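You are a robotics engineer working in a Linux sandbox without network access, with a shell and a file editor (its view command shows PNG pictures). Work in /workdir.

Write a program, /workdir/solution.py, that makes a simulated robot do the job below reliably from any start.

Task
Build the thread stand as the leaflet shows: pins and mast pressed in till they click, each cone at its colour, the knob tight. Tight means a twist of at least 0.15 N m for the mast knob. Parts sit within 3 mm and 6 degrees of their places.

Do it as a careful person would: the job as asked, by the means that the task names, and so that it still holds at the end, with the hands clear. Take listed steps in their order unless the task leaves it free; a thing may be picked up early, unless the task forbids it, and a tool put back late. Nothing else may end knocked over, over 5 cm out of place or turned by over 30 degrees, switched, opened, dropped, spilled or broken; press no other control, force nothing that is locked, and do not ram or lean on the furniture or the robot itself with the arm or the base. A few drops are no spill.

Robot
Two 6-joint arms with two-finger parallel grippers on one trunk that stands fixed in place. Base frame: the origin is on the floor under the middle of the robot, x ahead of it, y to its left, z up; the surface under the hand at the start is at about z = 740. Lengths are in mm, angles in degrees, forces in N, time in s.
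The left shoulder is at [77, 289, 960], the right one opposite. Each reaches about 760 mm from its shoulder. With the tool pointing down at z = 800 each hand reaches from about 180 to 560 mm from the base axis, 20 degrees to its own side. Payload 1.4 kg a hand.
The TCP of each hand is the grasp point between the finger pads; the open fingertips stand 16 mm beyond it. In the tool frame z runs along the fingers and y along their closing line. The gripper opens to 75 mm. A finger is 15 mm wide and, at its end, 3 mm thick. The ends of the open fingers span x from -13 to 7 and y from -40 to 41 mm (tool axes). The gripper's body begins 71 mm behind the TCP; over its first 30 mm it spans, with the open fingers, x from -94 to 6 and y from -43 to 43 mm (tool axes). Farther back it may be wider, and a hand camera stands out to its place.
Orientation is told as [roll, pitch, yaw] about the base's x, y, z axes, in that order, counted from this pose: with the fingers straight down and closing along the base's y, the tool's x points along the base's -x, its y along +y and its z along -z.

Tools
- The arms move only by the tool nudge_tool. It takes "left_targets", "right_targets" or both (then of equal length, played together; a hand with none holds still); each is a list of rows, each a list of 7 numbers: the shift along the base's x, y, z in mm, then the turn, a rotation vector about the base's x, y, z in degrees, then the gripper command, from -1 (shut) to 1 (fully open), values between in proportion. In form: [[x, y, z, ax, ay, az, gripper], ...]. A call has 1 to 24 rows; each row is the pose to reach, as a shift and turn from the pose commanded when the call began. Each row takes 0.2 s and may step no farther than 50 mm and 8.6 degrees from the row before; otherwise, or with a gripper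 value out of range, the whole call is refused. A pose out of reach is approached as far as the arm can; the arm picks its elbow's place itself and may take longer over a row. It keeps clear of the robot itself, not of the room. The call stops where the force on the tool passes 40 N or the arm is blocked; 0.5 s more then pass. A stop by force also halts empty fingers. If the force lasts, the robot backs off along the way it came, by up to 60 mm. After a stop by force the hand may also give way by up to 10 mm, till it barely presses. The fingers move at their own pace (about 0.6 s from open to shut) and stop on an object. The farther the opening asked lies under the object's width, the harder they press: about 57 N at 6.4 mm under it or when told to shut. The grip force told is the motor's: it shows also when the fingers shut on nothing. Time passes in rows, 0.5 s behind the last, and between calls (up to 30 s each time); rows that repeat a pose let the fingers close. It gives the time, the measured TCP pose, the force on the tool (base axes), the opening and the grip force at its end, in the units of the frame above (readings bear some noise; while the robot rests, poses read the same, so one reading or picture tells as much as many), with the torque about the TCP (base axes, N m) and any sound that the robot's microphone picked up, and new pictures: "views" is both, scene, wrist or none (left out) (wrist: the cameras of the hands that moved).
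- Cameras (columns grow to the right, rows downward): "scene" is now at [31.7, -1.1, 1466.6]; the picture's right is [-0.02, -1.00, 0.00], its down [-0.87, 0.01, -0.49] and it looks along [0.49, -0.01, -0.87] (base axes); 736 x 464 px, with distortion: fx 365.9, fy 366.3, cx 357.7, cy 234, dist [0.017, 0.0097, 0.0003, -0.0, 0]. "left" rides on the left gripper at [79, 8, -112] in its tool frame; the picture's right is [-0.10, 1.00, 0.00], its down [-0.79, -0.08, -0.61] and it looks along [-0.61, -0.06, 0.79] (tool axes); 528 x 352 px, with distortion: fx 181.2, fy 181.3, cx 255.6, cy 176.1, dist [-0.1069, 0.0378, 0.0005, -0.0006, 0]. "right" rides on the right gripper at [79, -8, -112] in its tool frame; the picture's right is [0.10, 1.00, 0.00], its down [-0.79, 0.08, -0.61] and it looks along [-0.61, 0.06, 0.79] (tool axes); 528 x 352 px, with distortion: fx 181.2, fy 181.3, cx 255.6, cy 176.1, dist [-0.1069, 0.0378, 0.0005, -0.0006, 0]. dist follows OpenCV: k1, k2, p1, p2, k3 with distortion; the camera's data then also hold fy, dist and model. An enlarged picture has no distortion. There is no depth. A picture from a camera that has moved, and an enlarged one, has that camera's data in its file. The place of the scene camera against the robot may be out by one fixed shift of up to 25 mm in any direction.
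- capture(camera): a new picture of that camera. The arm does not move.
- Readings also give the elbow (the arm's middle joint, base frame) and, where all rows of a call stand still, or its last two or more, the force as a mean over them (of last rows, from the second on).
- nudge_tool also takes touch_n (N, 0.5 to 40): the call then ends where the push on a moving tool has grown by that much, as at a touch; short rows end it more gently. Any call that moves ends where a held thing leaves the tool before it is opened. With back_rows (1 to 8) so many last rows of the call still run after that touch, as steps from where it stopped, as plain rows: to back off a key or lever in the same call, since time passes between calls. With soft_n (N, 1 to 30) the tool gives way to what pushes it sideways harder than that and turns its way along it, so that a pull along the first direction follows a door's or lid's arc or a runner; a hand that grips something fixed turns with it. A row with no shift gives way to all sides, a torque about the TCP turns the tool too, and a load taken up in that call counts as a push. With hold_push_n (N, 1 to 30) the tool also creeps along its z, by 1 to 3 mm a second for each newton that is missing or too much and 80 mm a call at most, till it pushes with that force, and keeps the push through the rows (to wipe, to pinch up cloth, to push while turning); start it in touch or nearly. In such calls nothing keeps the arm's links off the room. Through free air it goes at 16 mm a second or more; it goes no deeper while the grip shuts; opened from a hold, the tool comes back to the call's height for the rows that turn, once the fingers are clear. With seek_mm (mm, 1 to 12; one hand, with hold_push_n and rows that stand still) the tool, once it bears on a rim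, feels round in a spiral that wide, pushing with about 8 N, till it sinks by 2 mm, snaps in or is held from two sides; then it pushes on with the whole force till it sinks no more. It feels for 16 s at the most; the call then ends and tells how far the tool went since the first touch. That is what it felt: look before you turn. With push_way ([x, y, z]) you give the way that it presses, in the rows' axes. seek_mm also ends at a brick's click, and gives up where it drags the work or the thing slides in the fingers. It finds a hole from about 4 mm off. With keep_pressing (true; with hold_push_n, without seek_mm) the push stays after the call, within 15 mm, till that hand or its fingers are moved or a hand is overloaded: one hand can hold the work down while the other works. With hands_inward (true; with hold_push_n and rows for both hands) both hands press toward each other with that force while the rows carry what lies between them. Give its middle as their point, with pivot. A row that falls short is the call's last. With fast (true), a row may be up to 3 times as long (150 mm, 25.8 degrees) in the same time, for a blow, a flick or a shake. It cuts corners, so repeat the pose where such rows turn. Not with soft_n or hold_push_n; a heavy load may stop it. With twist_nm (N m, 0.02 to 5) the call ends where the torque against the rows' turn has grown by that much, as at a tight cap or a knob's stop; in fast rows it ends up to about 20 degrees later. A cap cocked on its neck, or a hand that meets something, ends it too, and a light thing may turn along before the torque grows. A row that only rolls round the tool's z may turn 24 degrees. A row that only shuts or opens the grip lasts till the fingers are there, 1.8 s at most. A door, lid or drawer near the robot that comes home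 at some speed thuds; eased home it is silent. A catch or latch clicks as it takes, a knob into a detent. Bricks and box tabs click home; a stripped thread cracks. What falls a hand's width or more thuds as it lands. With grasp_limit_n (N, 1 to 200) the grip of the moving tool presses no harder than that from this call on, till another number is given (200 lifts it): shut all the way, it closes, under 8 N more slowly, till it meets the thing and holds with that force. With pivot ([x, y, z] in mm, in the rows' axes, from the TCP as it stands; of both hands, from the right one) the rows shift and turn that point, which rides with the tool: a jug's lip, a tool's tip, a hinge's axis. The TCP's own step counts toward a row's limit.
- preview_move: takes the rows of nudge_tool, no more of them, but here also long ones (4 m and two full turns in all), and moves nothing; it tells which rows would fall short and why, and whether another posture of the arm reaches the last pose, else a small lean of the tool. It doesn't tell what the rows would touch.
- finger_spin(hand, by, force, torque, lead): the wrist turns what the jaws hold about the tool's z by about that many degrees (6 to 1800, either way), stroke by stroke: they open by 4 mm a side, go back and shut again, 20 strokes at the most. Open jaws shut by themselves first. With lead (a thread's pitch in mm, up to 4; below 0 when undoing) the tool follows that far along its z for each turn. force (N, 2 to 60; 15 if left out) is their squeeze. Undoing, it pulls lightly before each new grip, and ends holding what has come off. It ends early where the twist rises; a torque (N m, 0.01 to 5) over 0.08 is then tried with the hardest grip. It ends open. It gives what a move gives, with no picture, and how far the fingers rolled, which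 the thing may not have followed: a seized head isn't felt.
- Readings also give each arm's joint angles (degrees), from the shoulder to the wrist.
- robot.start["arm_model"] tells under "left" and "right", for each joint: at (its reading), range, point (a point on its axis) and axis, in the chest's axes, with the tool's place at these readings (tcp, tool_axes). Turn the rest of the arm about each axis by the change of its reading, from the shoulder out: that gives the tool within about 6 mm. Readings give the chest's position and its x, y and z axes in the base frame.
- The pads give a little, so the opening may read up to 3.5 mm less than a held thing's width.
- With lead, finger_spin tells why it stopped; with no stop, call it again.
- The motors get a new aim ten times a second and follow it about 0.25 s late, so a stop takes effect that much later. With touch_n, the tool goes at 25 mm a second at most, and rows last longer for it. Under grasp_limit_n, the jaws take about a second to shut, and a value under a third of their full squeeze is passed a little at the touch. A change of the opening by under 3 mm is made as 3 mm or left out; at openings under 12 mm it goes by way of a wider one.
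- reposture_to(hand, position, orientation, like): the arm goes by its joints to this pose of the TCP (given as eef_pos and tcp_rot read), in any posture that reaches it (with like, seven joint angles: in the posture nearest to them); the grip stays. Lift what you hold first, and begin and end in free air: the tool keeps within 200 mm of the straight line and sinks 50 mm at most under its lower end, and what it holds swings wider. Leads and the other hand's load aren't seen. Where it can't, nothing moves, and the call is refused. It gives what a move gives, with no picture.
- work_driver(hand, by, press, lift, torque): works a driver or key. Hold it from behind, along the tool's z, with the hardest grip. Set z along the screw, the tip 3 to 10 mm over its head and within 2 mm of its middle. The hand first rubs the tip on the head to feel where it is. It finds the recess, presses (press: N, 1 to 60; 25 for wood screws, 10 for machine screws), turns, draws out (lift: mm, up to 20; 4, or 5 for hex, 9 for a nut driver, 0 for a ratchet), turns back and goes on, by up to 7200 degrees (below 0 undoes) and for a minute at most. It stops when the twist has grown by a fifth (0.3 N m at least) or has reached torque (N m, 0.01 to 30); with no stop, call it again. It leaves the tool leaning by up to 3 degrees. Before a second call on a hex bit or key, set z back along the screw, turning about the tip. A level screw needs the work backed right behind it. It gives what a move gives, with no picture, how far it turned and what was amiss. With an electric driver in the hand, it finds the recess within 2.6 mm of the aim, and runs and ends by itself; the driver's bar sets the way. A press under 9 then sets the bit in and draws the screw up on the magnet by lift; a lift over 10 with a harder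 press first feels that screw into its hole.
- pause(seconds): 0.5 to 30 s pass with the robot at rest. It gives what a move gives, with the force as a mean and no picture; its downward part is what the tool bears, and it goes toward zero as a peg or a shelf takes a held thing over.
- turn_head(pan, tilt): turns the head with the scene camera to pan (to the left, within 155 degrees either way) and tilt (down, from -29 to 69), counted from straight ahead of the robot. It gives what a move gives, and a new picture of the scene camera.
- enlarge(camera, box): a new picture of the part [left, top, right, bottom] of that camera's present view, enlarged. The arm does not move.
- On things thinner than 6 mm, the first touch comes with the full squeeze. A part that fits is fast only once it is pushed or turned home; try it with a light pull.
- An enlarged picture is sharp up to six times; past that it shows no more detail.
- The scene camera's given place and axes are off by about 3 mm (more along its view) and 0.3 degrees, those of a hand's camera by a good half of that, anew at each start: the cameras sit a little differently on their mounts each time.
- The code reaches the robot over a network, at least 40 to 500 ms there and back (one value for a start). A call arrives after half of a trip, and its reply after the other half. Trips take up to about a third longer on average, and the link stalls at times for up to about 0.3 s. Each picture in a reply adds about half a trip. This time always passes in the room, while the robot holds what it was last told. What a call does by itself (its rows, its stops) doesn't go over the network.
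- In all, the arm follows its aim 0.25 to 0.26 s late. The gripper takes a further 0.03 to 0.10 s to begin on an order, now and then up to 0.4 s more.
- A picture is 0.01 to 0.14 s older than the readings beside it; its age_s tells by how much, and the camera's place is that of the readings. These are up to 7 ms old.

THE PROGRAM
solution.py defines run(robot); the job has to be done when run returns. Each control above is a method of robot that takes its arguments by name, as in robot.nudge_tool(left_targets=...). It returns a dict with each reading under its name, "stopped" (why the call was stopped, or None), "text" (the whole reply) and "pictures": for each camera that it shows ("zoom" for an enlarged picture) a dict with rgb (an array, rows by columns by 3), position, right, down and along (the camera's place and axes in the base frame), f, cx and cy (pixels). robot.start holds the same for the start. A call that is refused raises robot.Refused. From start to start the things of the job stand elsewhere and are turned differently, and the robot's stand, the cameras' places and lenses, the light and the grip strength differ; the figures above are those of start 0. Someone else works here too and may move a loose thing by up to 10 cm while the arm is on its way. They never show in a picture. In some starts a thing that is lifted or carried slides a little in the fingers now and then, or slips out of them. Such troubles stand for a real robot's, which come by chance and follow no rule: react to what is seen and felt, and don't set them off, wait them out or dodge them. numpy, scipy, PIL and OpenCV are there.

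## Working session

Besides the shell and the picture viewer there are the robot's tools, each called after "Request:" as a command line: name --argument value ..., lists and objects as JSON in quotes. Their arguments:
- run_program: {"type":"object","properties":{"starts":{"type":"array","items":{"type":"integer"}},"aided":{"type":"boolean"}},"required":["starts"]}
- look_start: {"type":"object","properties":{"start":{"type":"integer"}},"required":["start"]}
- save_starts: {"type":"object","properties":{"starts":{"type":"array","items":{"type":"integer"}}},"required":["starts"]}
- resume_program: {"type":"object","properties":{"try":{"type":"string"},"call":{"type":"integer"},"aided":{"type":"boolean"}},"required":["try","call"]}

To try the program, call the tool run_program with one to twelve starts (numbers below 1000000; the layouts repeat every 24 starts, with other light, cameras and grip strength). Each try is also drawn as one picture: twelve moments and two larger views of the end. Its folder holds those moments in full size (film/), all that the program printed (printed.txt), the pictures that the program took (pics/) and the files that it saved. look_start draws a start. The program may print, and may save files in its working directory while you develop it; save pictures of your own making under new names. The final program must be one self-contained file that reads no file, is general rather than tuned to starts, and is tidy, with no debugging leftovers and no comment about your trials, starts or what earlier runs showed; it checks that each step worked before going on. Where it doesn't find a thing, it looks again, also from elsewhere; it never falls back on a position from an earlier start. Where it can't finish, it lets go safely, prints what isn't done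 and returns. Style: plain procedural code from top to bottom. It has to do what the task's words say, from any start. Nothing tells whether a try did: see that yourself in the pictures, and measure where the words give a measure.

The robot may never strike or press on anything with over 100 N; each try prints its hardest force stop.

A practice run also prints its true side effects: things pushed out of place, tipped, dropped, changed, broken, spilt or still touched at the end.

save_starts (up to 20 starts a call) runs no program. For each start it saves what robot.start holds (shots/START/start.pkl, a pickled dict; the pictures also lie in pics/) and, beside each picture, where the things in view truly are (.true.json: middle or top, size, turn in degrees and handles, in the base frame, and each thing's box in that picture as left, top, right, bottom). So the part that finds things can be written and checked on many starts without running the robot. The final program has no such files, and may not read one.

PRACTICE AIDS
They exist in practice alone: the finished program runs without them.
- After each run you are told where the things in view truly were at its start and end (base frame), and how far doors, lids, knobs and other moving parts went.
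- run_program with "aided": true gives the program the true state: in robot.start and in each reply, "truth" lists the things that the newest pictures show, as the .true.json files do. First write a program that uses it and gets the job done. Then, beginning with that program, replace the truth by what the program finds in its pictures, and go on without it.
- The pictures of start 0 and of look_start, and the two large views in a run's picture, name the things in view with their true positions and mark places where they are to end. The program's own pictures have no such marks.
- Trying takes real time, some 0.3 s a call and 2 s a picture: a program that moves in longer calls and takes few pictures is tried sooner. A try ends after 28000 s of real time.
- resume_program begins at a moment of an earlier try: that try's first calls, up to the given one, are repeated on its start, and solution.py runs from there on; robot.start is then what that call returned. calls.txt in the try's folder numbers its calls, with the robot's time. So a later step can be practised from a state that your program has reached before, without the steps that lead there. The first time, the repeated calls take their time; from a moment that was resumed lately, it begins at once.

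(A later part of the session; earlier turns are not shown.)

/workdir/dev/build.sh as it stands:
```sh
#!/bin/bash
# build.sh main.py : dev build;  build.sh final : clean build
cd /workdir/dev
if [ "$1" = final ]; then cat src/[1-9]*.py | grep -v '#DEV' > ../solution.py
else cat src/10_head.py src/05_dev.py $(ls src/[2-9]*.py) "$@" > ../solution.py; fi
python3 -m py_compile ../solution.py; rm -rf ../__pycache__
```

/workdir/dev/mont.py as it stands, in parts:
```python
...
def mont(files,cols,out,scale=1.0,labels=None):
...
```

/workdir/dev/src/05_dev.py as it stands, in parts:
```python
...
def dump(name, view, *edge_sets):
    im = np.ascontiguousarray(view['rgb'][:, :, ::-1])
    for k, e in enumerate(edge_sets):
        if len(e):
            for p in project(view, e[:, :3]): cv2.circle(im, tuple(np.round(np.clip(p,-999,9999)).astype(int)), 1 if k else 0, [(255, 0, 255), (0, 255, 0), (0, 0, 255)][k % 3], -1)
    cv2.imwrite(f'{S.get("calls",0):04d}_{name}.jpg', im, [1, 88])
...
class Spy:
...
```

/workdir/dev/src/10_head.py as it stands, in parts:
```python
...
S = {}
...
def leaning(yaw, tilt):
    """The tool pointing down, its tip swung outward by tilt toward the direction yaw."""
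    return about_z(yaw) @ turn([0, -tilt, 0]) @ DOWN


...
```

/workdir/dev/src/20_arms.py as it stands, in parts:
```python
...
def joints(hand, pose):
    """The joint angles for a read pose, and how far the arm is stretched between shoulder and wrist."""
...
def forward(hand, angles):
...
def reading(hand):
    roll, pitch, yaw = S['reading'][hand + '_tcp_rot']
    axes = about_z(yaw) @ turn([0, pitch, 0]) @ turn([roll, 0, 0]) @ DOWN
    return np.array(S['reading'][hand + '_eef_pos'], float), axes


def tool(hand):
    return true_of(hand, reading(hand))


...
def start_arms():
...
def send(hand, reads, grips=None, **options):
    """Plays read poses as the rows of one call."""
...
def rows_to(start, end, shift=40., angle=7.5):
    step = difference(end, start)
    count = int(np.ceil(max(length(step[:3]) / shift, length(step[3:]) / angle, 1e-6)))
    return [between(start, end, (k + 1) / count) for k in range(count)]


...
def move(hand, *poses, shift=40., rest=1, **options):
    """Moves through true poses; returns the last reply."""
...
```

View /workdir/dev/a.png

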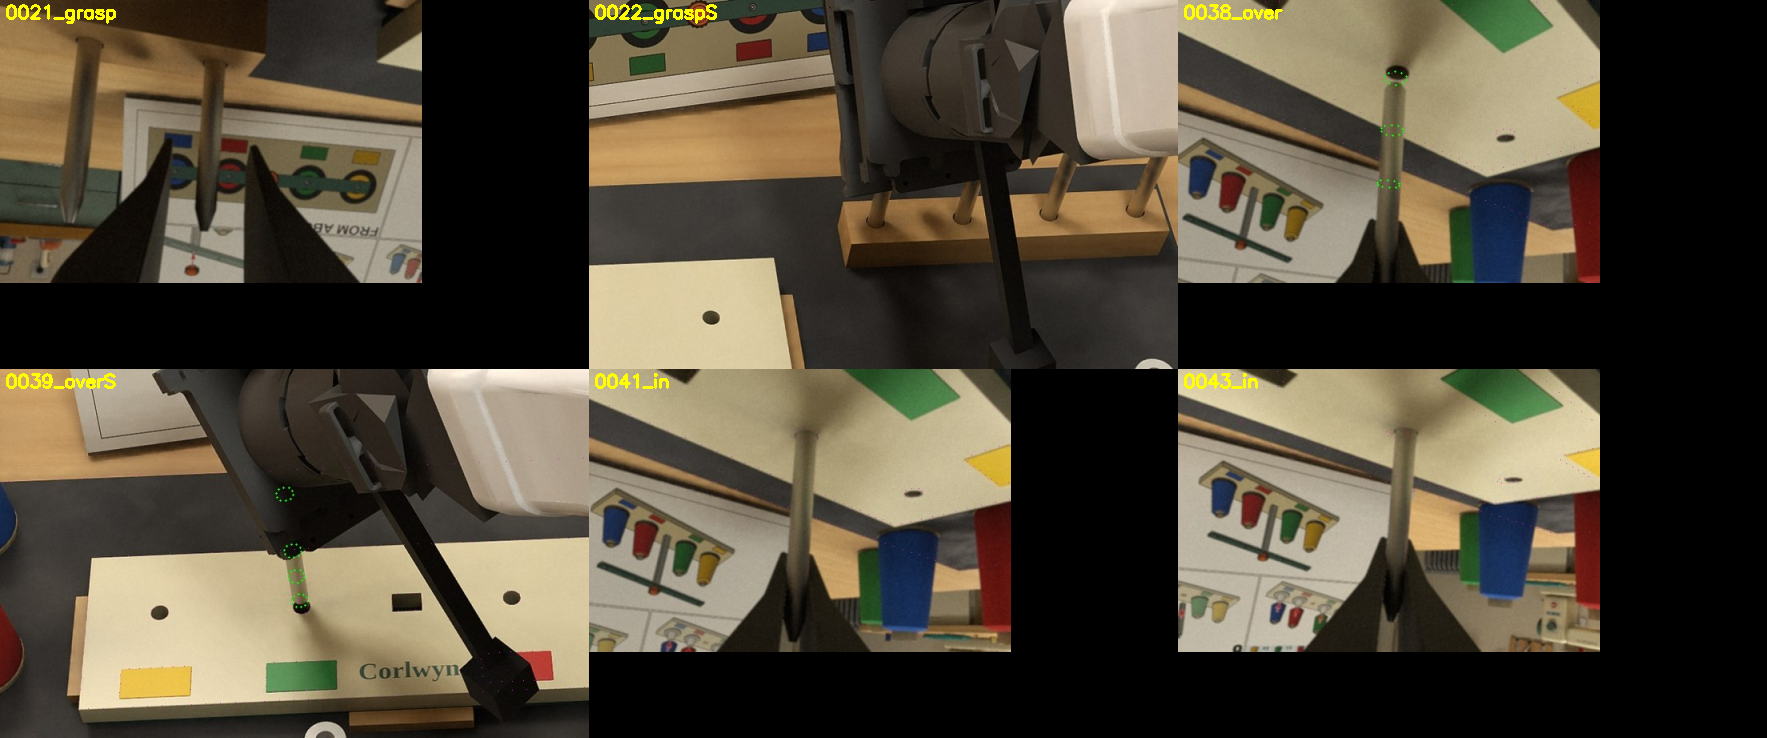

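View /workdir/start0/pics/000_scene.png

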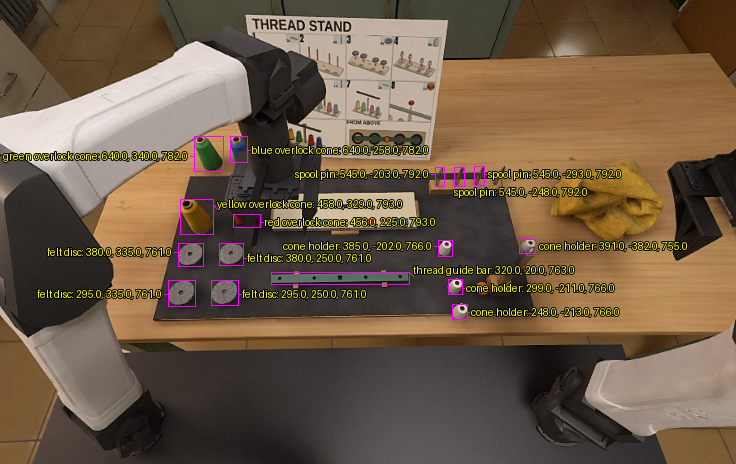

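```bash
cd /workdir; cat dev/v.py dev/mont.py; python3 - <<'E'
import pickle,cv2,numpy as np
ims=[]
for s in (1,4,7,13,14,20):
    d=pickle.load(open(f'runs/006_start{s}/survey.pkl','rb'))
    if s==1: print(d.keys(), {k:type(v) for k,v in d.items()})
    sc=d['scene']; 
    ims.append(sc['rgb'][:,:,::-1])
m=np.vstack([np.hstack(ims[0:2]),np.hstack(ims[2:4]),np.hstack(ims[4:6])])
cv2.imwrite('dev/a.png',m)
E
ls runs/006_start1/pics | head -40
```

```text
import sys,pickle,glob
sys.path.insert(0,'/workdir/dev')
from base0 import *
from mont import mont
def bgr(p): return np.ascontiguousarray(p['rgb'][:,:,::-1])
def last(s='*'): return sorted(glob.glob(f'/workdir/runs/*_start{s}'))[-1]
import sys,cv2,numpy as np
def mont(files,cols,out,scale=1.0,labels=None):
    ims=[]
    for i,f in enumerate(files):
        im=cv2.imread(f) if isinstance(f,str) else f.copy()
        if scale!=1: im=cv2.resize(im,None,fx=scale,fy=scale,interpolation=cv2.INTER_AREA if scale<1 else cv2.INTER_CUBIC)
        if labels: cv2.putText(im,str(labels[i]),(5,18),0,0.6,(0,255,255),2)
        ims.append(im)
    h=max(i.shape[0] for i in ims);w=max(i.shape[1] for i in ims)
    rows=(len(ims)+cols-1)//cols
    M=np.zeros((rows*h,cols*w,3),np.uint8)
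    for i,im in enumerate(ims):
        M[i//cols*h:i//cols*h+im.shape[0],i%cols*w:i%cols*w+im.shape[1]]=im
    cv2.imwrite(out,M)
if __name__=='__main__':
    mont(sys.argv[4:],int(sys.argv[2]),sys.argv[1],float(sys.argv[3]),[f.split('/')[-1][:-4] for f in sys.argv[4:]])
dict_keys(['scene', 'truth', 'truth0', 'tiles', 'close']) {'scene': <class 'dict'>, 'truth': <class 'list'>, 'truth0': <class 'list'>, 'tiles': <class 'list'>, 'close': <class 'list'>}
000_left.json
000_left.png
000_right.json
000_right.png
000_scene.json
000_scene.png
006_scene.json
006_scene.png
007_zoom.json
007_zoom.png
008_zoom.json
008_zoom.png
009_zoom.json
009_zoom.png
010_zoom.json
010_zoom.png
011_zoom.json
011_zoom.png
012_zoom.json
012_zoom.png
013_zoom.json
013_zoom.png
014_zoom.json
014_zoom.png
015_zoom.json
015_zoom.png
016_zoom.json
016_zoom.png
017_zoom.json
017_zoom.png
018_zoom.json
018_zoom.png
```

View /workdir/dev/a.png

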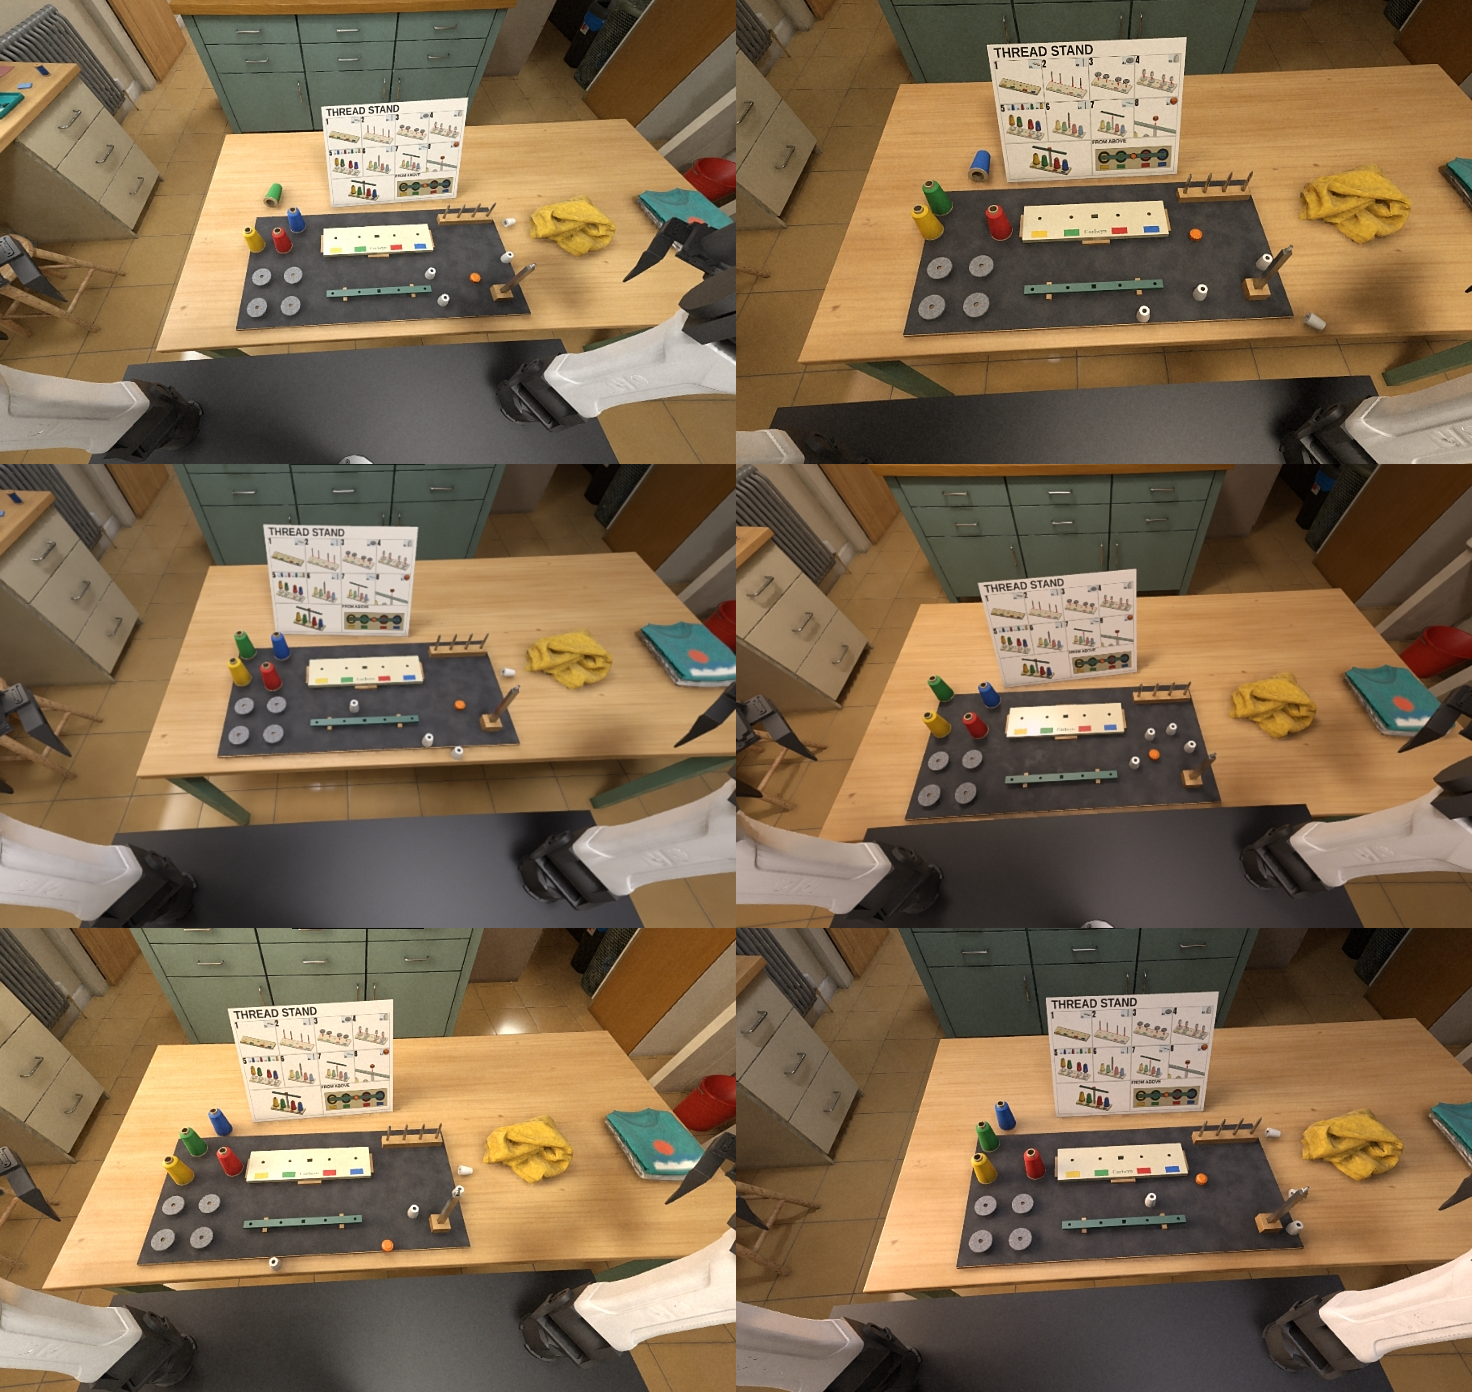

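```bash
cd /workdir; python3 - <<'E'
import pickle,cv2,numpy as np,sys
sys.path.insert(0,'dev')
from mont import mont
d=pickle.load(open(f'runs/006_start4/survey.pkl','rb'))
print([type(c) for c in d['close']])
ims=[(c if isinstance(c,dict) else c[-1])['rgb'][:,:,::-1].copy() for c in d['close']]
mont(ims,3,'dev/a.png',0.85)
ims=[(c if isinstance(c,dict) else c[-1])['rgb'][:,:,::-1].copy() for c in d['tiles']]
mont(ims,3,'dev/b.png',0.85)
E
python3 - <<'E'
import pickle,json,glob
import numpy as np
for s in range(24):
    t=json.load(open(glob.glob(f'/workdir/shots/{s}/pics/*scene.true.json')[0]))
    if s==0: print(str(t)[:600])
E
```

```text
[<class 'dict'>, <class 'dict'>, <class 'dict'>, <class 'dict'>, <class 'dict'>, <class 'dict'>]
{'time_s': 0.0, 'things': [{'name': 'felt disc', 'centre': [380.0, 335.0, 761.0], 'size': [50.0, 48.0, 5.0], 'yaw': -90.0, 'tilt': 0, 'foot_top_z': [759.0, 764.0], 'box': [178, 243, 203, 266]}, {'name': 'cone holder', 'centre': [385.0, -202.0, 766.0], 'size': [25.0, 25.0, 30.0], 'yaw': 66.0, 'tilt': 0, 'foot_top_z': [751.0, 781.0], 'box': [438, 240, 452, 256]}, {'name': 'yellow overlock cone', 'centre': [458.0, 329.0, 793.0], 'size': [48.0, 48.0, 85.0], 'yaw': -73.0, 'tilt': 0, 'foot_top_z': [751.0, 836.0], 'box': [180, 199, 213, 234]}, {'name': 'felt disc', 'centre': [380.0, 250.0, 761.0], 's
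```

View /workdir/dev/a.png

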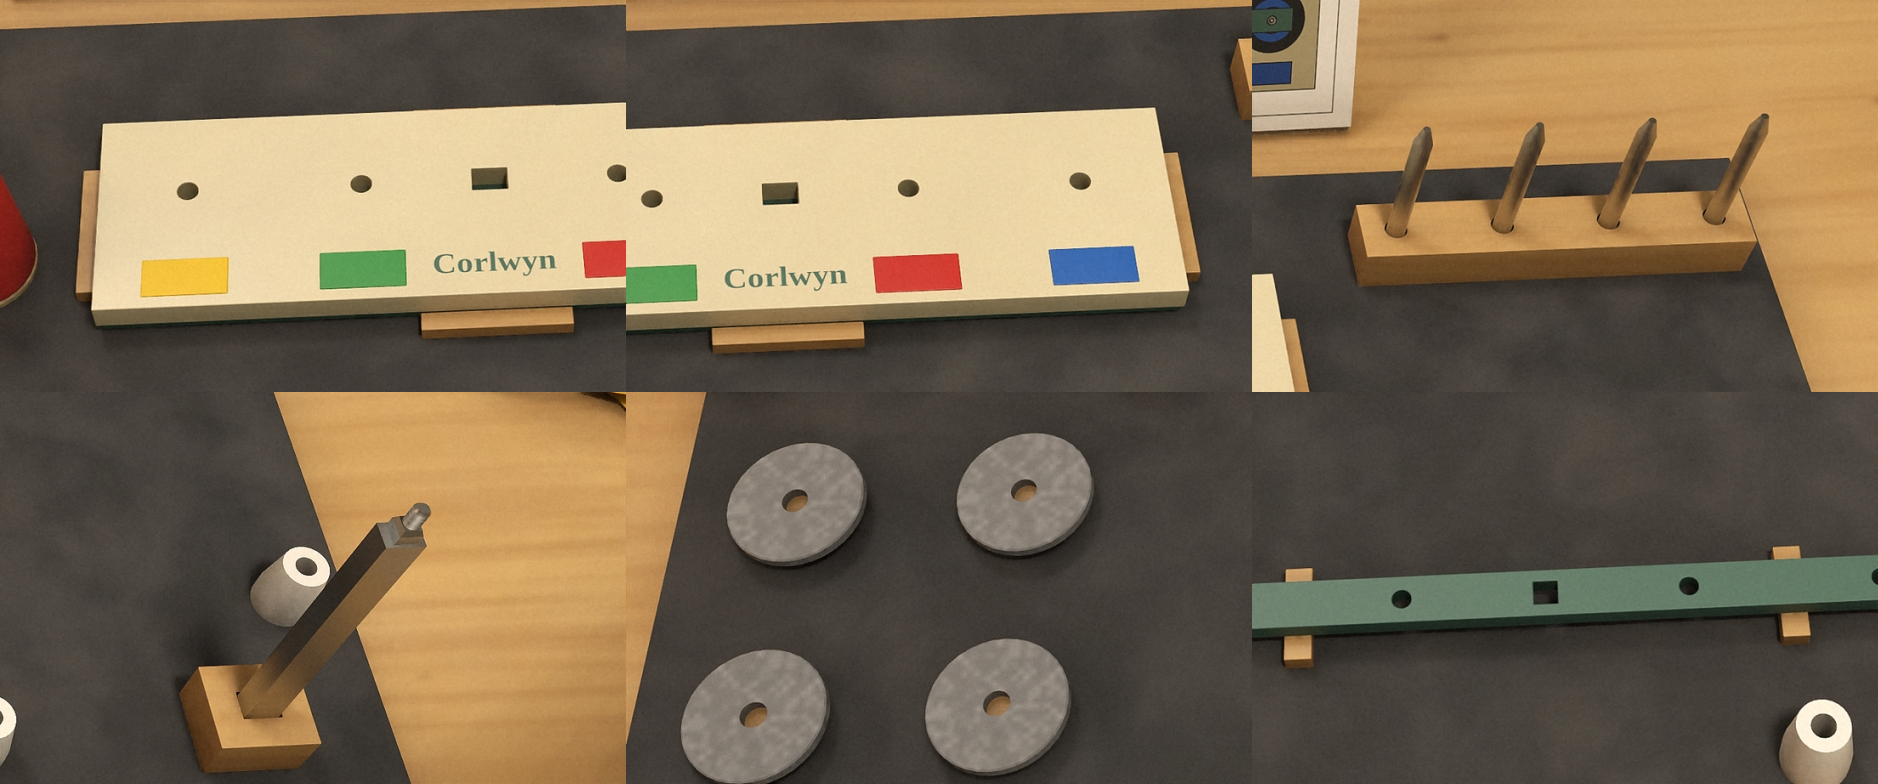

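View /workdir/dev/b.png

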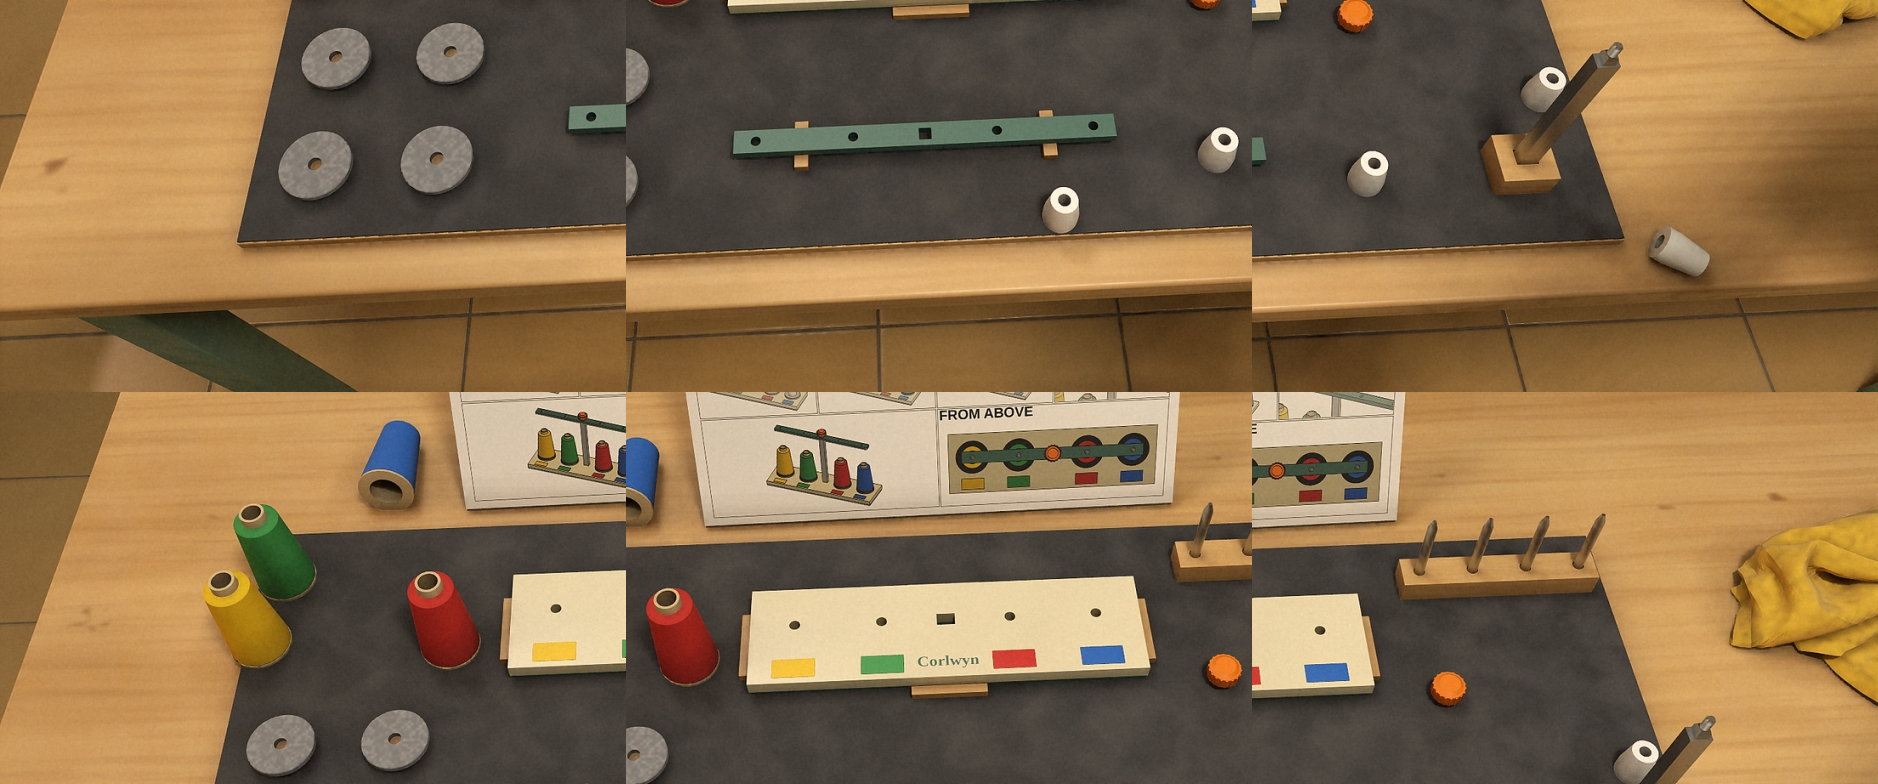

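```bash
cd /workdir; cat > dev/x2.py <<'E'
def run(robot):
    S.clear(); S.update(robot=Spy(robot), reading=robot.start, fixed=[], parts=[]); start_arms()
    T={'left':(np.array([230,500,1000.]),leaning(45,0)),'right':(np.array([200,-530,1010.]),leaning(-55,0))}
    p,R=tool('left'); move('left',(np.array([p[0]-20,p[1],1000]),R),T['left'])
    h='right'; L=[]; rng=np.random.default_rng(1)
    def go(q,n,tag):
        c=forward(h,q); r=send(h,rows_to(S[h]['command'],c)+[c]*(n-1))
        L.append(dict(tag=tag,n=n,cmd=q.copy(),read=joints(h,reading(h))[0],pos=reading(h)[0],cpos=c[0],t=r['time'],F=r[h+'_force'],q=r.get(h+'_joint angles')))
    for G in ((np.array([560,-60,980.]),leaning(25,45)),(np.array([360,-260,950.]),leaning(5,10))):
        move(h,G,rest=0); q0=joints(h,S[h]['command'])[0]
        for k in range(4): go(q0,1,'still')
        go(q0,10,'still')
        q=q0.copy()
        for sgn,n in ((1,7),(-1,12),(1,8)):
            for k in range(n):
                q=q+sgn*np.array([.05,.07,.07,.15,.15,.15]); go(q,2,'ramp')
        for k in range(4): go(q,2,'still')
        for k in range(16):
            q=q0+rng.normal(size=6)*[.3,.4,.4,.8,.8,.8]; go(q,2,'rand')
            if k%4==0: go(q,2,'still')
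        for k in range(6):
            q=q0+rng.normal(size=6)*[3,3,3,4,4,4]; go(q,2,'big'); go(q,2,'still')
    pickle.dump(L,open('steps.pkl','wb'))
E
dev/build.sh x2.py
```

```text
(no output)
```

Request:
run_program --starts '[5,10]'

```text
start 5: the program ran to its end; ended at 150 s after 139 calls; force stops 0; side effects: none; picture: runs/010_start5/film.png
truly, at the start (base frame, mm): felt disc middle [430.0, 335.0, 761.0], turned -90.0 degrees; cone holder middle [446.0, -124.0, 766.0], turned -104.0 degrees; yellow overlock cone middle [515.0, 335.0, 793.0], turned -90.0 degrees; felt disc middle [430.0, 250.0, 761.0], turned -90.0 degrees; cone holder middle [486.0, -318.0, 766.0], turned -41.0 degrees; green overlock cone middle [691.0, 303.0, 782.0], turned 107.0 degrees; felt disc middle [345.0, 335.0, 761.0], turned -90.0 degrees; cone holder middle [455.0, 50.0, 766.0], turned 136.0 degrees; red overlock cone middle [528.0, 225.0, 793.0], turned 76.0 degrees; felt disc middle [345.0, 250.0, 761.0], turned -90.0 degrees; cone holder middle [310.0, -332.0, 766.0], turned -157.0 degrees; blue overlock cone middle [612.0, 236.0, 793.0], turned 136.0 degrees; thread guide bar middle [370.0, 20.0, 763.0], turned -90.0 degrees; spool pin middle [595.0, -203.0, 792.0], turned -90.0 degrees; spool pin middle [595.0, -248.0, 792.0], turned -90.0 degrees; spool pin middle [595.0, -293.0, 792.0], turned -90.0 degrees
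truly, at the end (base frame, mm): felt disc middle [430.0, 335.0, 761.0], turned -90.0 degrees; cone holder middle [446.0, -124.0, 766.0], turned -104.0 degrees; yellow overlock cone middle [515.0, 335.0, 793.0], turned -90.0 degrees; felt disc middle [430.0, 250.0, 761.0], turned -90.0 degrees; cone holder middle [486.0, -318.0, 766.0], turned -41.0 degrees; green overlock cone middle [691.0, 303.0, 782.0], turned 107.0 degrees; felt disc middle [345.0, 335.0, 761.0], turned -90.0 degrees; cone holder middle [455.0, 50.0, 766.0], turned 136.0 degrees; red overlock cone middle [528.0, 225.0, 793.0], turned 76.0 degrees; felt disc middle [345.0, 250.0, 761.0], turned -90.0 degrees; cone holder middle [310.0, -332.0, 766.0], turned -157.0 degrees; blue overlock cone middle [612.0, 236.0, 793.0], turned 136.0 degrees; thread guide bar middle [370.0, 20.0, 763.0], turned -90.0 degrees; spool pin middle [595.0, -203.0, 792.0], turned -90.0 degrees; spool pin middle [595.0, -248.0, 792.0], turned -90.0 degrees; spool pin middle [595.0, -293.0, 792.0], turned -90.0 degrees

start 10: the program ran to its end; ended at 166 s after 139 calls; force stops 0; side effects: none; picture: runs/010_start10/film.png
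truly, at the start (base frame, mm): felt disc middle [380.0, 435.0, 761.0], turned -90.0 degrees; cone holder middle [599.0, -279.0, 755.0], turned -76.0 degrees; yellow overlock cone middle [465.0, 435.0, 793.0], turned -90.0 degrees; felt disc middle [380.0, 350.0, 761.0], turned -90.0 degrees; cone holder middle [338.0, -114.0, 766.0], turned -132.0 degrees; green overlock cone middle [533.0, 451.0, 793.0], turned 5.0 degrees; felt disc middle [295.0, 435.0, 761.0], turned -90.0 degrees; cone holder middle [354.0, 215.0, 766.0], turned 90.0 degrees; red overlock cone middle [465.0, 350.0, 793.0], turned -90.0 degrees; felt disc middle [295.0, 350.0, 761.0], turned -90.0 degrees; cone holder middle [415.0, -166.0, 766.0], turned 1.0 degrees; blue overlock cone middle [535.0, 313.0, 793.0], turned 106.0 degrees; thread guide bar middle [320.0, 120.0, 763.0], turned -90.0 degrees; spool pin middle [545.0, -102.0, 792.0], turned -90.0 degrees; spool pin middle [545.0, -147.0, 792.0], turned -90.0 degrees; spool pin middle [545.0, -192.0, 792.0], turned -90.0 degrees
truly, at the end (base frame, mm): felt disc middle [380.0, 435.0, 761.0], turned -90.0 degrees; cone holder middle [599.0, -279.0, 755.0], turned -76.0 degrees; yellow overlock cone middle [465.0, 435.0, 793.0], turned -90.0 degrees; felt disc middle [380.0, 350.0, 761.0], turned -90.0 degrees; cone holder middle [338.0, -114.0, 766.0], turned -132.0 degrees; green overlock cone middle [533.0, 451.0, 793.0], turned 5.0 degrees; felt disc middle [295.0, 435.0, 761.0], turned -90.0 degrees; cone holder middle [354.0, 215.0, 766.0], turned 90.0 degrees; red overlock cone middle [465.0, 350.0, 793.0], turned -90.0 degrees; felt disc middle [295.0, 350.0, 761.0], turned -90.0 degrees; cone holder middle [415.0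, -166.0, 766.0], turned 1.0 degrees; blue overlock cone middle [535.0, 313.0, 793.0], turned 106.0 degrees; thread guide bar middle [320.0, 120.0, 763.0], turned -90.0 degrees; spool pin middle [545.0, -102.0, 792.0], turned -90.0 degrees; spool pin middle [545.0, -147.0, 792.0], turned -90.0 degrees; spool pin middle [545.0, -192.0, 792.0], turned -90.0 degrees
```

```bash
cd /workdir; python3 - <<'E'
import pickle,numpy as np,cv2
try:
    import matplotlib; print('mpl')
except Exception as e: print(e)
np.set_printoptions(precision=2,suppress=True,linewidth=200)
L=pickle.load(open('runs/010_start5/steps.pkl','rb'))
q0=L[0]['cmd']
for l in L[:68]:
    print(l['tag'],round(l['t'],1),l['cmd']-q0,l['read']-q0,(l['pos']-l['cpos']).round(1))
E
```

```text
No module named 'matplotlib'
still 6.4 [0. 0. 0. 0. 0. 0.] [-0.01 -0.21  0.16  0.63 -0.36 -0.33] [-2.9 -0.6 -0.7]
still 7.2 [0. 0. 0. 0. 0. 0.] [-0.01 -0.21  0.14  0.65 -0.36 -0.33] [-2.9 -0.6 -0.6]
still 8.1 [0. 0. 0. 0. 0. 0.] [-0.   -0.18  0.09  0.67 -0.35 -0.32] [-2.8 -0.5 -0.6]
still 8.9 [0. 0. 0. 0. 0. 0.] [-0.   -0.18  0.09  0.67 -0.35 -0.32] [-2.8 -0.5 -0.6]
still 11.5 [0. 0. 0. 0. 0. 0.] [-0.01 -0.22  0.19  0.52 -0.36 -0.33] [-2.6 -0.5 -0.5]
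ramp 12.5 [0.05 0.07 0.07 0.15 0.15 0.15] [-0.02 -0.26  0.58  0.16 -0.36 -0.34] [-1.9 -0.5 -0.5]
ramp 13.5 [0.1  0.14 0.14 0.3  0.3  0.3 ] [-0.01 -0.01  0.3   0.29 -0.36 -0.33] [-0.7  0.   0.3]
ramp 14.5 [0.15 0.21 0.21 0.45 0.45 0.45] [ 0.08 -0.02  0.4   0.2   0.05 -0.12] [0.1 0.1 1.4]
ramp 15.5 [0.2  0.28 0.28 0.6  0.6  0.6 ] [ 0.07  0.11  0.2   0.28  0.04 -0.13] [1.3 0.4 2.9]
ramp 16.6 [0.25 0.35 0.35 0.75 0.75 0.75] [0.13 0.12 0.42 0.15 0.21 0.34] [1.6 0.9 3.1]
ramp 17.6 [0.3  0.42 0.42 0.9  0.9  0.9 ] [0.17 0.35 0.27 0.57 0.25 0.31] [1.5 0.9 2.4]
ramp 18.7 [0.35 0.49 0.49 1.05 1.05 1.05] [0.21 0.39 0.51 0.69 0.37 0.34] [1.  0.6 1.6]
ramp 19.7 [0.3  0.42 0.42 0.9  0.9  0.9 ] [0.16 0.42 0.46 0.71 0.34 0.31] [0.6 0.1 0.1]
ramp 20.7 [0.25 0.35 0.35 0.75 0.75 0.75] [0.16 0.4  0.25 0.65 0.34 0.3 ] [0.7 0.3 0.5]
ramp 21.7 [0.2  0.28 0.28 0.6  0.6  0.6 ] [ 0.19  0.43 -0.22  0.69  0.37  0.32] [1.2 1.  1.8]
ramp 22.7 [0.15 0.21 0.21 0.45 0.45 0.45] [0.09 0.34 0.07 0.58 0.37 0.32] [ 0.3 -0.4 -0.6]
ramp 23.8 [0.1  0.14 0.14 0.3  0.3  0.3 ] [-0.    0.4  -0.44  0.63  0.22  0.24] [ 1.2 -0.3  0.7]
ramp 24.8 [0.05 0.07 0.07 0.15 0.15 0.15] [0.06 0.21 0.14 0.53 0.29 0.23] [-1.3 -0.9 -2.8]
ramp 25.8 [ 0.  0.  0.  0.  0. -0.] [ 0.03  0.32 -0.1   0.57  0.16  0.2 ] [-1.4 -0.7 -3.7]
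ramp 26.8 [-0.05 -0.07 -0.07 -0.15 -0.15 -0.15] [-0.04  0.2   0.1   0.09  0.16  0.28] [-1.  -1.  -4.3]
ramp 27.8 [-0.1  -0.14 -0.14 -0.3  -0.3  -0.3 ] [-0.1   0.21 -0.23  0.1   0.03  0.24] [-0.6 -0.9 -3.7]
ramp 28.8 [-0.15 -0.21 -0.21 -0.45 -0.45 -0.45] [-0.11  0.17 -0.28 -0.01 -0.1  -0.19] [-0.9 -0.8 -4.2]
ramp 29.8 [-0.2  -0.28 -0.28 -0.6  -0.6  -0.6 ] [-0.19  0.07 -0.3  -0.08 -0.29 -0.18] [-1.2 -1.1 -4.4]
ramp 30.9 [-0.25 -0.35 -0.35 -0.75 -0.75 -0.75] [-0.22  0.04 -0.42 -0.14 -0.4  -0.21] [-1.4 -1.  -4.7]
ramp 31.9 [-0.2  -0.28 -0.28 -0.6  -0.6  -0.6 ] [-0.21  0.08 -0.45 -0.05 -0.4  -0.2 ] [-0.9 -0.8 -3.6]
ramp 32.9 [-0.15 -0.21 -0.21 -0.45 -0.45 -0.45] [-0.16  0.02 -0.2  -0.24 -0.34 -0.24] [-0.5 -0.5 -2.8]
ramp 33.9 [-0.1  -0.14 -0.14 -0.3  -0.3  -0.3 ] [-0.11  0.06 -0.08 -0.1  -0.3  -0.2 ] [-0.7 -0.4 -2.8]
ramp 34.9 [-0.05 -0.07 -0.07 -0.15 -0.15 -0.15] [-0.1   0.06 -0.21 -0.18 -0.29 -0.19] [ 0.6  0.2 -0.3]
ramp 35.9 [ 0.  0.  0.  0.  0. -0.] [-0.05  0.03 -0.1  -0.24 -0.26 -0.16] [1.  0.7 1. ]
ramp 37.0 [0.05 0.07 0.07 0.15 0.15 0.15] [-0.08  0.13 -0.09 -0.06 -0.28 -0.17] [1.3 0.3 1. ]
ramp 38.0 [0.1  0.14 0.14 0.3  0.3  0.3 ] [ 0.05  0.21 -0.32  0.19  0.04 -0.15] [1.8 0.8 2.7]
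ramp 39.0 [0.15 0.21 0.21 0.45 0.45 0.45] [ 0.04  0.12  0.24  0.02  0.02 -0.16] [1.4 0.3 1.6]
still 40.0 [0.15 0.21 0.21 0.45 0.45 0.45] [ 0.04  0.12  0.24  0.02  0.02 -0.16] [1.4 0.3 1.6]
still 41.0 [0.15 0.21 0.21 0.45 0.45 0.45] [ 0.05  0.14  0.22  0.03  0.03 -0.15] [1.4 0.4 1.6]
still 42.0 [0.15 0.21 0.21 0.45 0.45 0.45] [ 0.04  0.16  0.19  0.04  0.03 -0.15] [1.5 0.4 1.6]
still 43.1 [0.15 0.21 0.21 0.45 0.45 0.45] [ 0.04  0.16  0.16  0.06  0.03 -0.15] [1.5 0.4 1.7]
rand 44.1 [ 0.1   0.33  0.13 -1.04  0.72  0.36] [ 0.02  0.25 -0.08 -0.18  0.22 -0.17] [-2.2 -0.7  0. ]
still 45.1 [ 0.1   0.33  0.13 -1.04  0.72  0.36] [ 0.03  0.29 -0.16 -0.14  0.22 -0.17] [-2.1 -0.6  0.1]
rand 46.2 [-0.16  0.23  0.15  0.24  0.02  0.44] [-0.19  0.09  0.74 -0.25  0.14 -0.03] [ 0.  -1.1 -1.6]
rand 47.3 [-0.22 -0.07 -0.19  0.48  0.03 -0.23] [-0.21  0.18 -0.47  0.27  0.14 -0.06] [1.6 0.7 0.1]
rand 48.3 [-0.23 -0.1   0.   -0.22  1.04  0.81] [-0.26  0.15 -0.47  0.11  0.38 -0.02] [0.1 1.2 0. ]
rand 49.3 [-0.81 -0.76 -0.07 -0.34  0.17  0.17] [-0.8  -0.14 -0.56  0.2   0.25 -0.06] [ 0.2 -0.2 -3.7]
still 50.3 [-0.81 -0.76 -0.07 -0.34  0.17  0.17] [-0.83 -0.33 -0.39  0.11  0.31 -0.01] [ 0.  -0.7 -2.9]
rand 51.3 [ 0.64 -0.44 -0.15  1.63  0.52  0.53] [ 0.6  -0.36 -0.2   1.15  0.41  0.03] [1.9 0.5 0.7]
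rand 52.3 [-0.15 -0.66  0.07  0.09 -0.98 -0.55] [-0.1  -0.47  0.34  0.31 -0.46 -0.04] [-1.2 -1.2 -4.1]
rand 53.4 [-0.02 -0.38 -0.04  0.08  0.03 -0.41] [-0.02 -0.29 -0.54  0.41 -0.36 -0.07] [-0.1  1.5  1.8]
rand 54.4 [ 0.18  0.36  0.13 -0.65  0.59 -0.4 ] [ 0.09  0.2  -0.27  0.25 -0.04 -0.12] [-2.1  0.3  1.9]
still 55.4 [ 0.18  0.36  0.13 -0.65  0.59 -0.4 ] [ 0.09  0.2  -0.23  0.21 -0.04 -0.12] [-2.1  0.3  1.7]
rand 56.4 [ 0.26 -0.43  0.37 -0.02 -1.   -0.25] [ 0.25 -0.04  0.3  -0.08 -0.5  -0.08] [ 1.2 -1.1 -3. ]
rand 57.4 [ 0.02  0.11 -0.39 -0.89  0.16 -0.37] [-0.07  0.08 -0.25 -0.35 -0.4  -0.11] [-2.5 -0.1 -2. ]
rand 58.4 [ 0.07  0.3  -0.66  0.2   0.98 -0.24] [-0.04  0.18 -0.74 -0.25  0.33 -0.09] [1.2 1.6 2.8]
rand 59.5 [-0.24  0.3   0.1   0.72 -0.28 -1.19] [-0.33  0.1   0.37 -0.18 -0.09 -0.77] [2.4 0.  2.3]
still 60.5 [-0.24  0.3   0.1   0.72 -0.28 -1.19] [-0.33  0.06  0.44 -0.22 -0.09 -0.77] [ 2.3 -0.1  2.2]
rand 61.5 [-0.03 -0.18  0.31  0.15 -1.3  -0.96] [-0.12  0.    0.36 -0.08 -0.81 -0.69] [ 1.6 -1.6 -1.4]
rand 62.5 [ 0.27  0.27 -0.26 -0.    0.36  0.37] [ 0.08  0.28 -0.58  0.08 -0.28 -0.27] [ 0.9 -0.   1.9]
rand 63.5 [ 0.26  0.1  -0.04 -0.21  0.84 -1.8 ] [ 0.17  0.15  0.03 -0.11  0.42 -1.05] [-0.9  0.5 -1.2]
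big 64.5 [-0.42  0.1  -4.28  1.33 -2.61  3.45] [-0.36  0.16 -4.2   0.72 -1.99  2.63] [ 2.5 -0.9  0.4]
still 65.6 [-0.42  0.1  -4.28  1.33 -2.61  3.45] [-0.37  0.25 -4.41  1.02 -2.17  2.77] [ 2.  -0.6  0.3]
big 66.8 [-0.38  2.01  3.66  1.53 -3.5  -6.06] [-0.39  1.91  3.1   1.59 -3.06 -5.38] [2.3 0.1 4.3]
still 67.8 [-0.38  2.01  3.66  1.53 -3.5  -6.06] [-0.38  2.    2.96  1.74 -3.07 -5.54] [2.3 0.1 4.1]
big 69.2 [ 5.26 -0.33 -2.07  0.58 -0.77  3.41] [ 5.23  0.44 -2.93  1.51 -1.25  2.79] [-0.3  0.6 -3.7]
still 70.2 [ 5.26 -0.33 -2.07  0.58 -0.77  3.41] [ 5.24  0.44 -2.99  1.57 -1.13  3.  ] [-0.2  0.5 -3.4]
big 71.4 [ 0.1   0.04 -2.14  1.88 -4.14  2.66] [ 0.07  0.11 -2.4   1.64 -3.85  2.86] [ 2.  -0.1  1.7]
still 72.5 [ 0.1   0.04 -2.14  1.88 -4.14  2.66] [ 0.08  0.12 -2.36  1.67 -3.95  2.87] [1.6 0.1 1.2]
big 73.9 [ 4.57 -4.57 -7.4   2.47 10.19 -4.  ] [ 4.44 -4.13 -7.73  2.29  9.35 -3.18] [ 1.2  2.7 -1.6]
still 74.9 [ 4.57 -4.57 -7.4   2.47 10.19 -4.  ] [ 4.56 -4.18 -8.02  2.56  9.74 -3.4 ] [0.9 2.4 0.3]
big 76.3 [-3.75  1.77 -2.52 -2.02 -1.39  2.13] [-3.65  1.7  -3.27 -0.8  -0.6   1.56] [-0.9 -2.2  2.7]
still 77.3 [-3.75  1.77 -2.52 -2.02 -1.39  2.13] [-3.71  1.86 -3.35 -0.79 -0.77  1.59] [-0.6 -2.1  1.7]
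```

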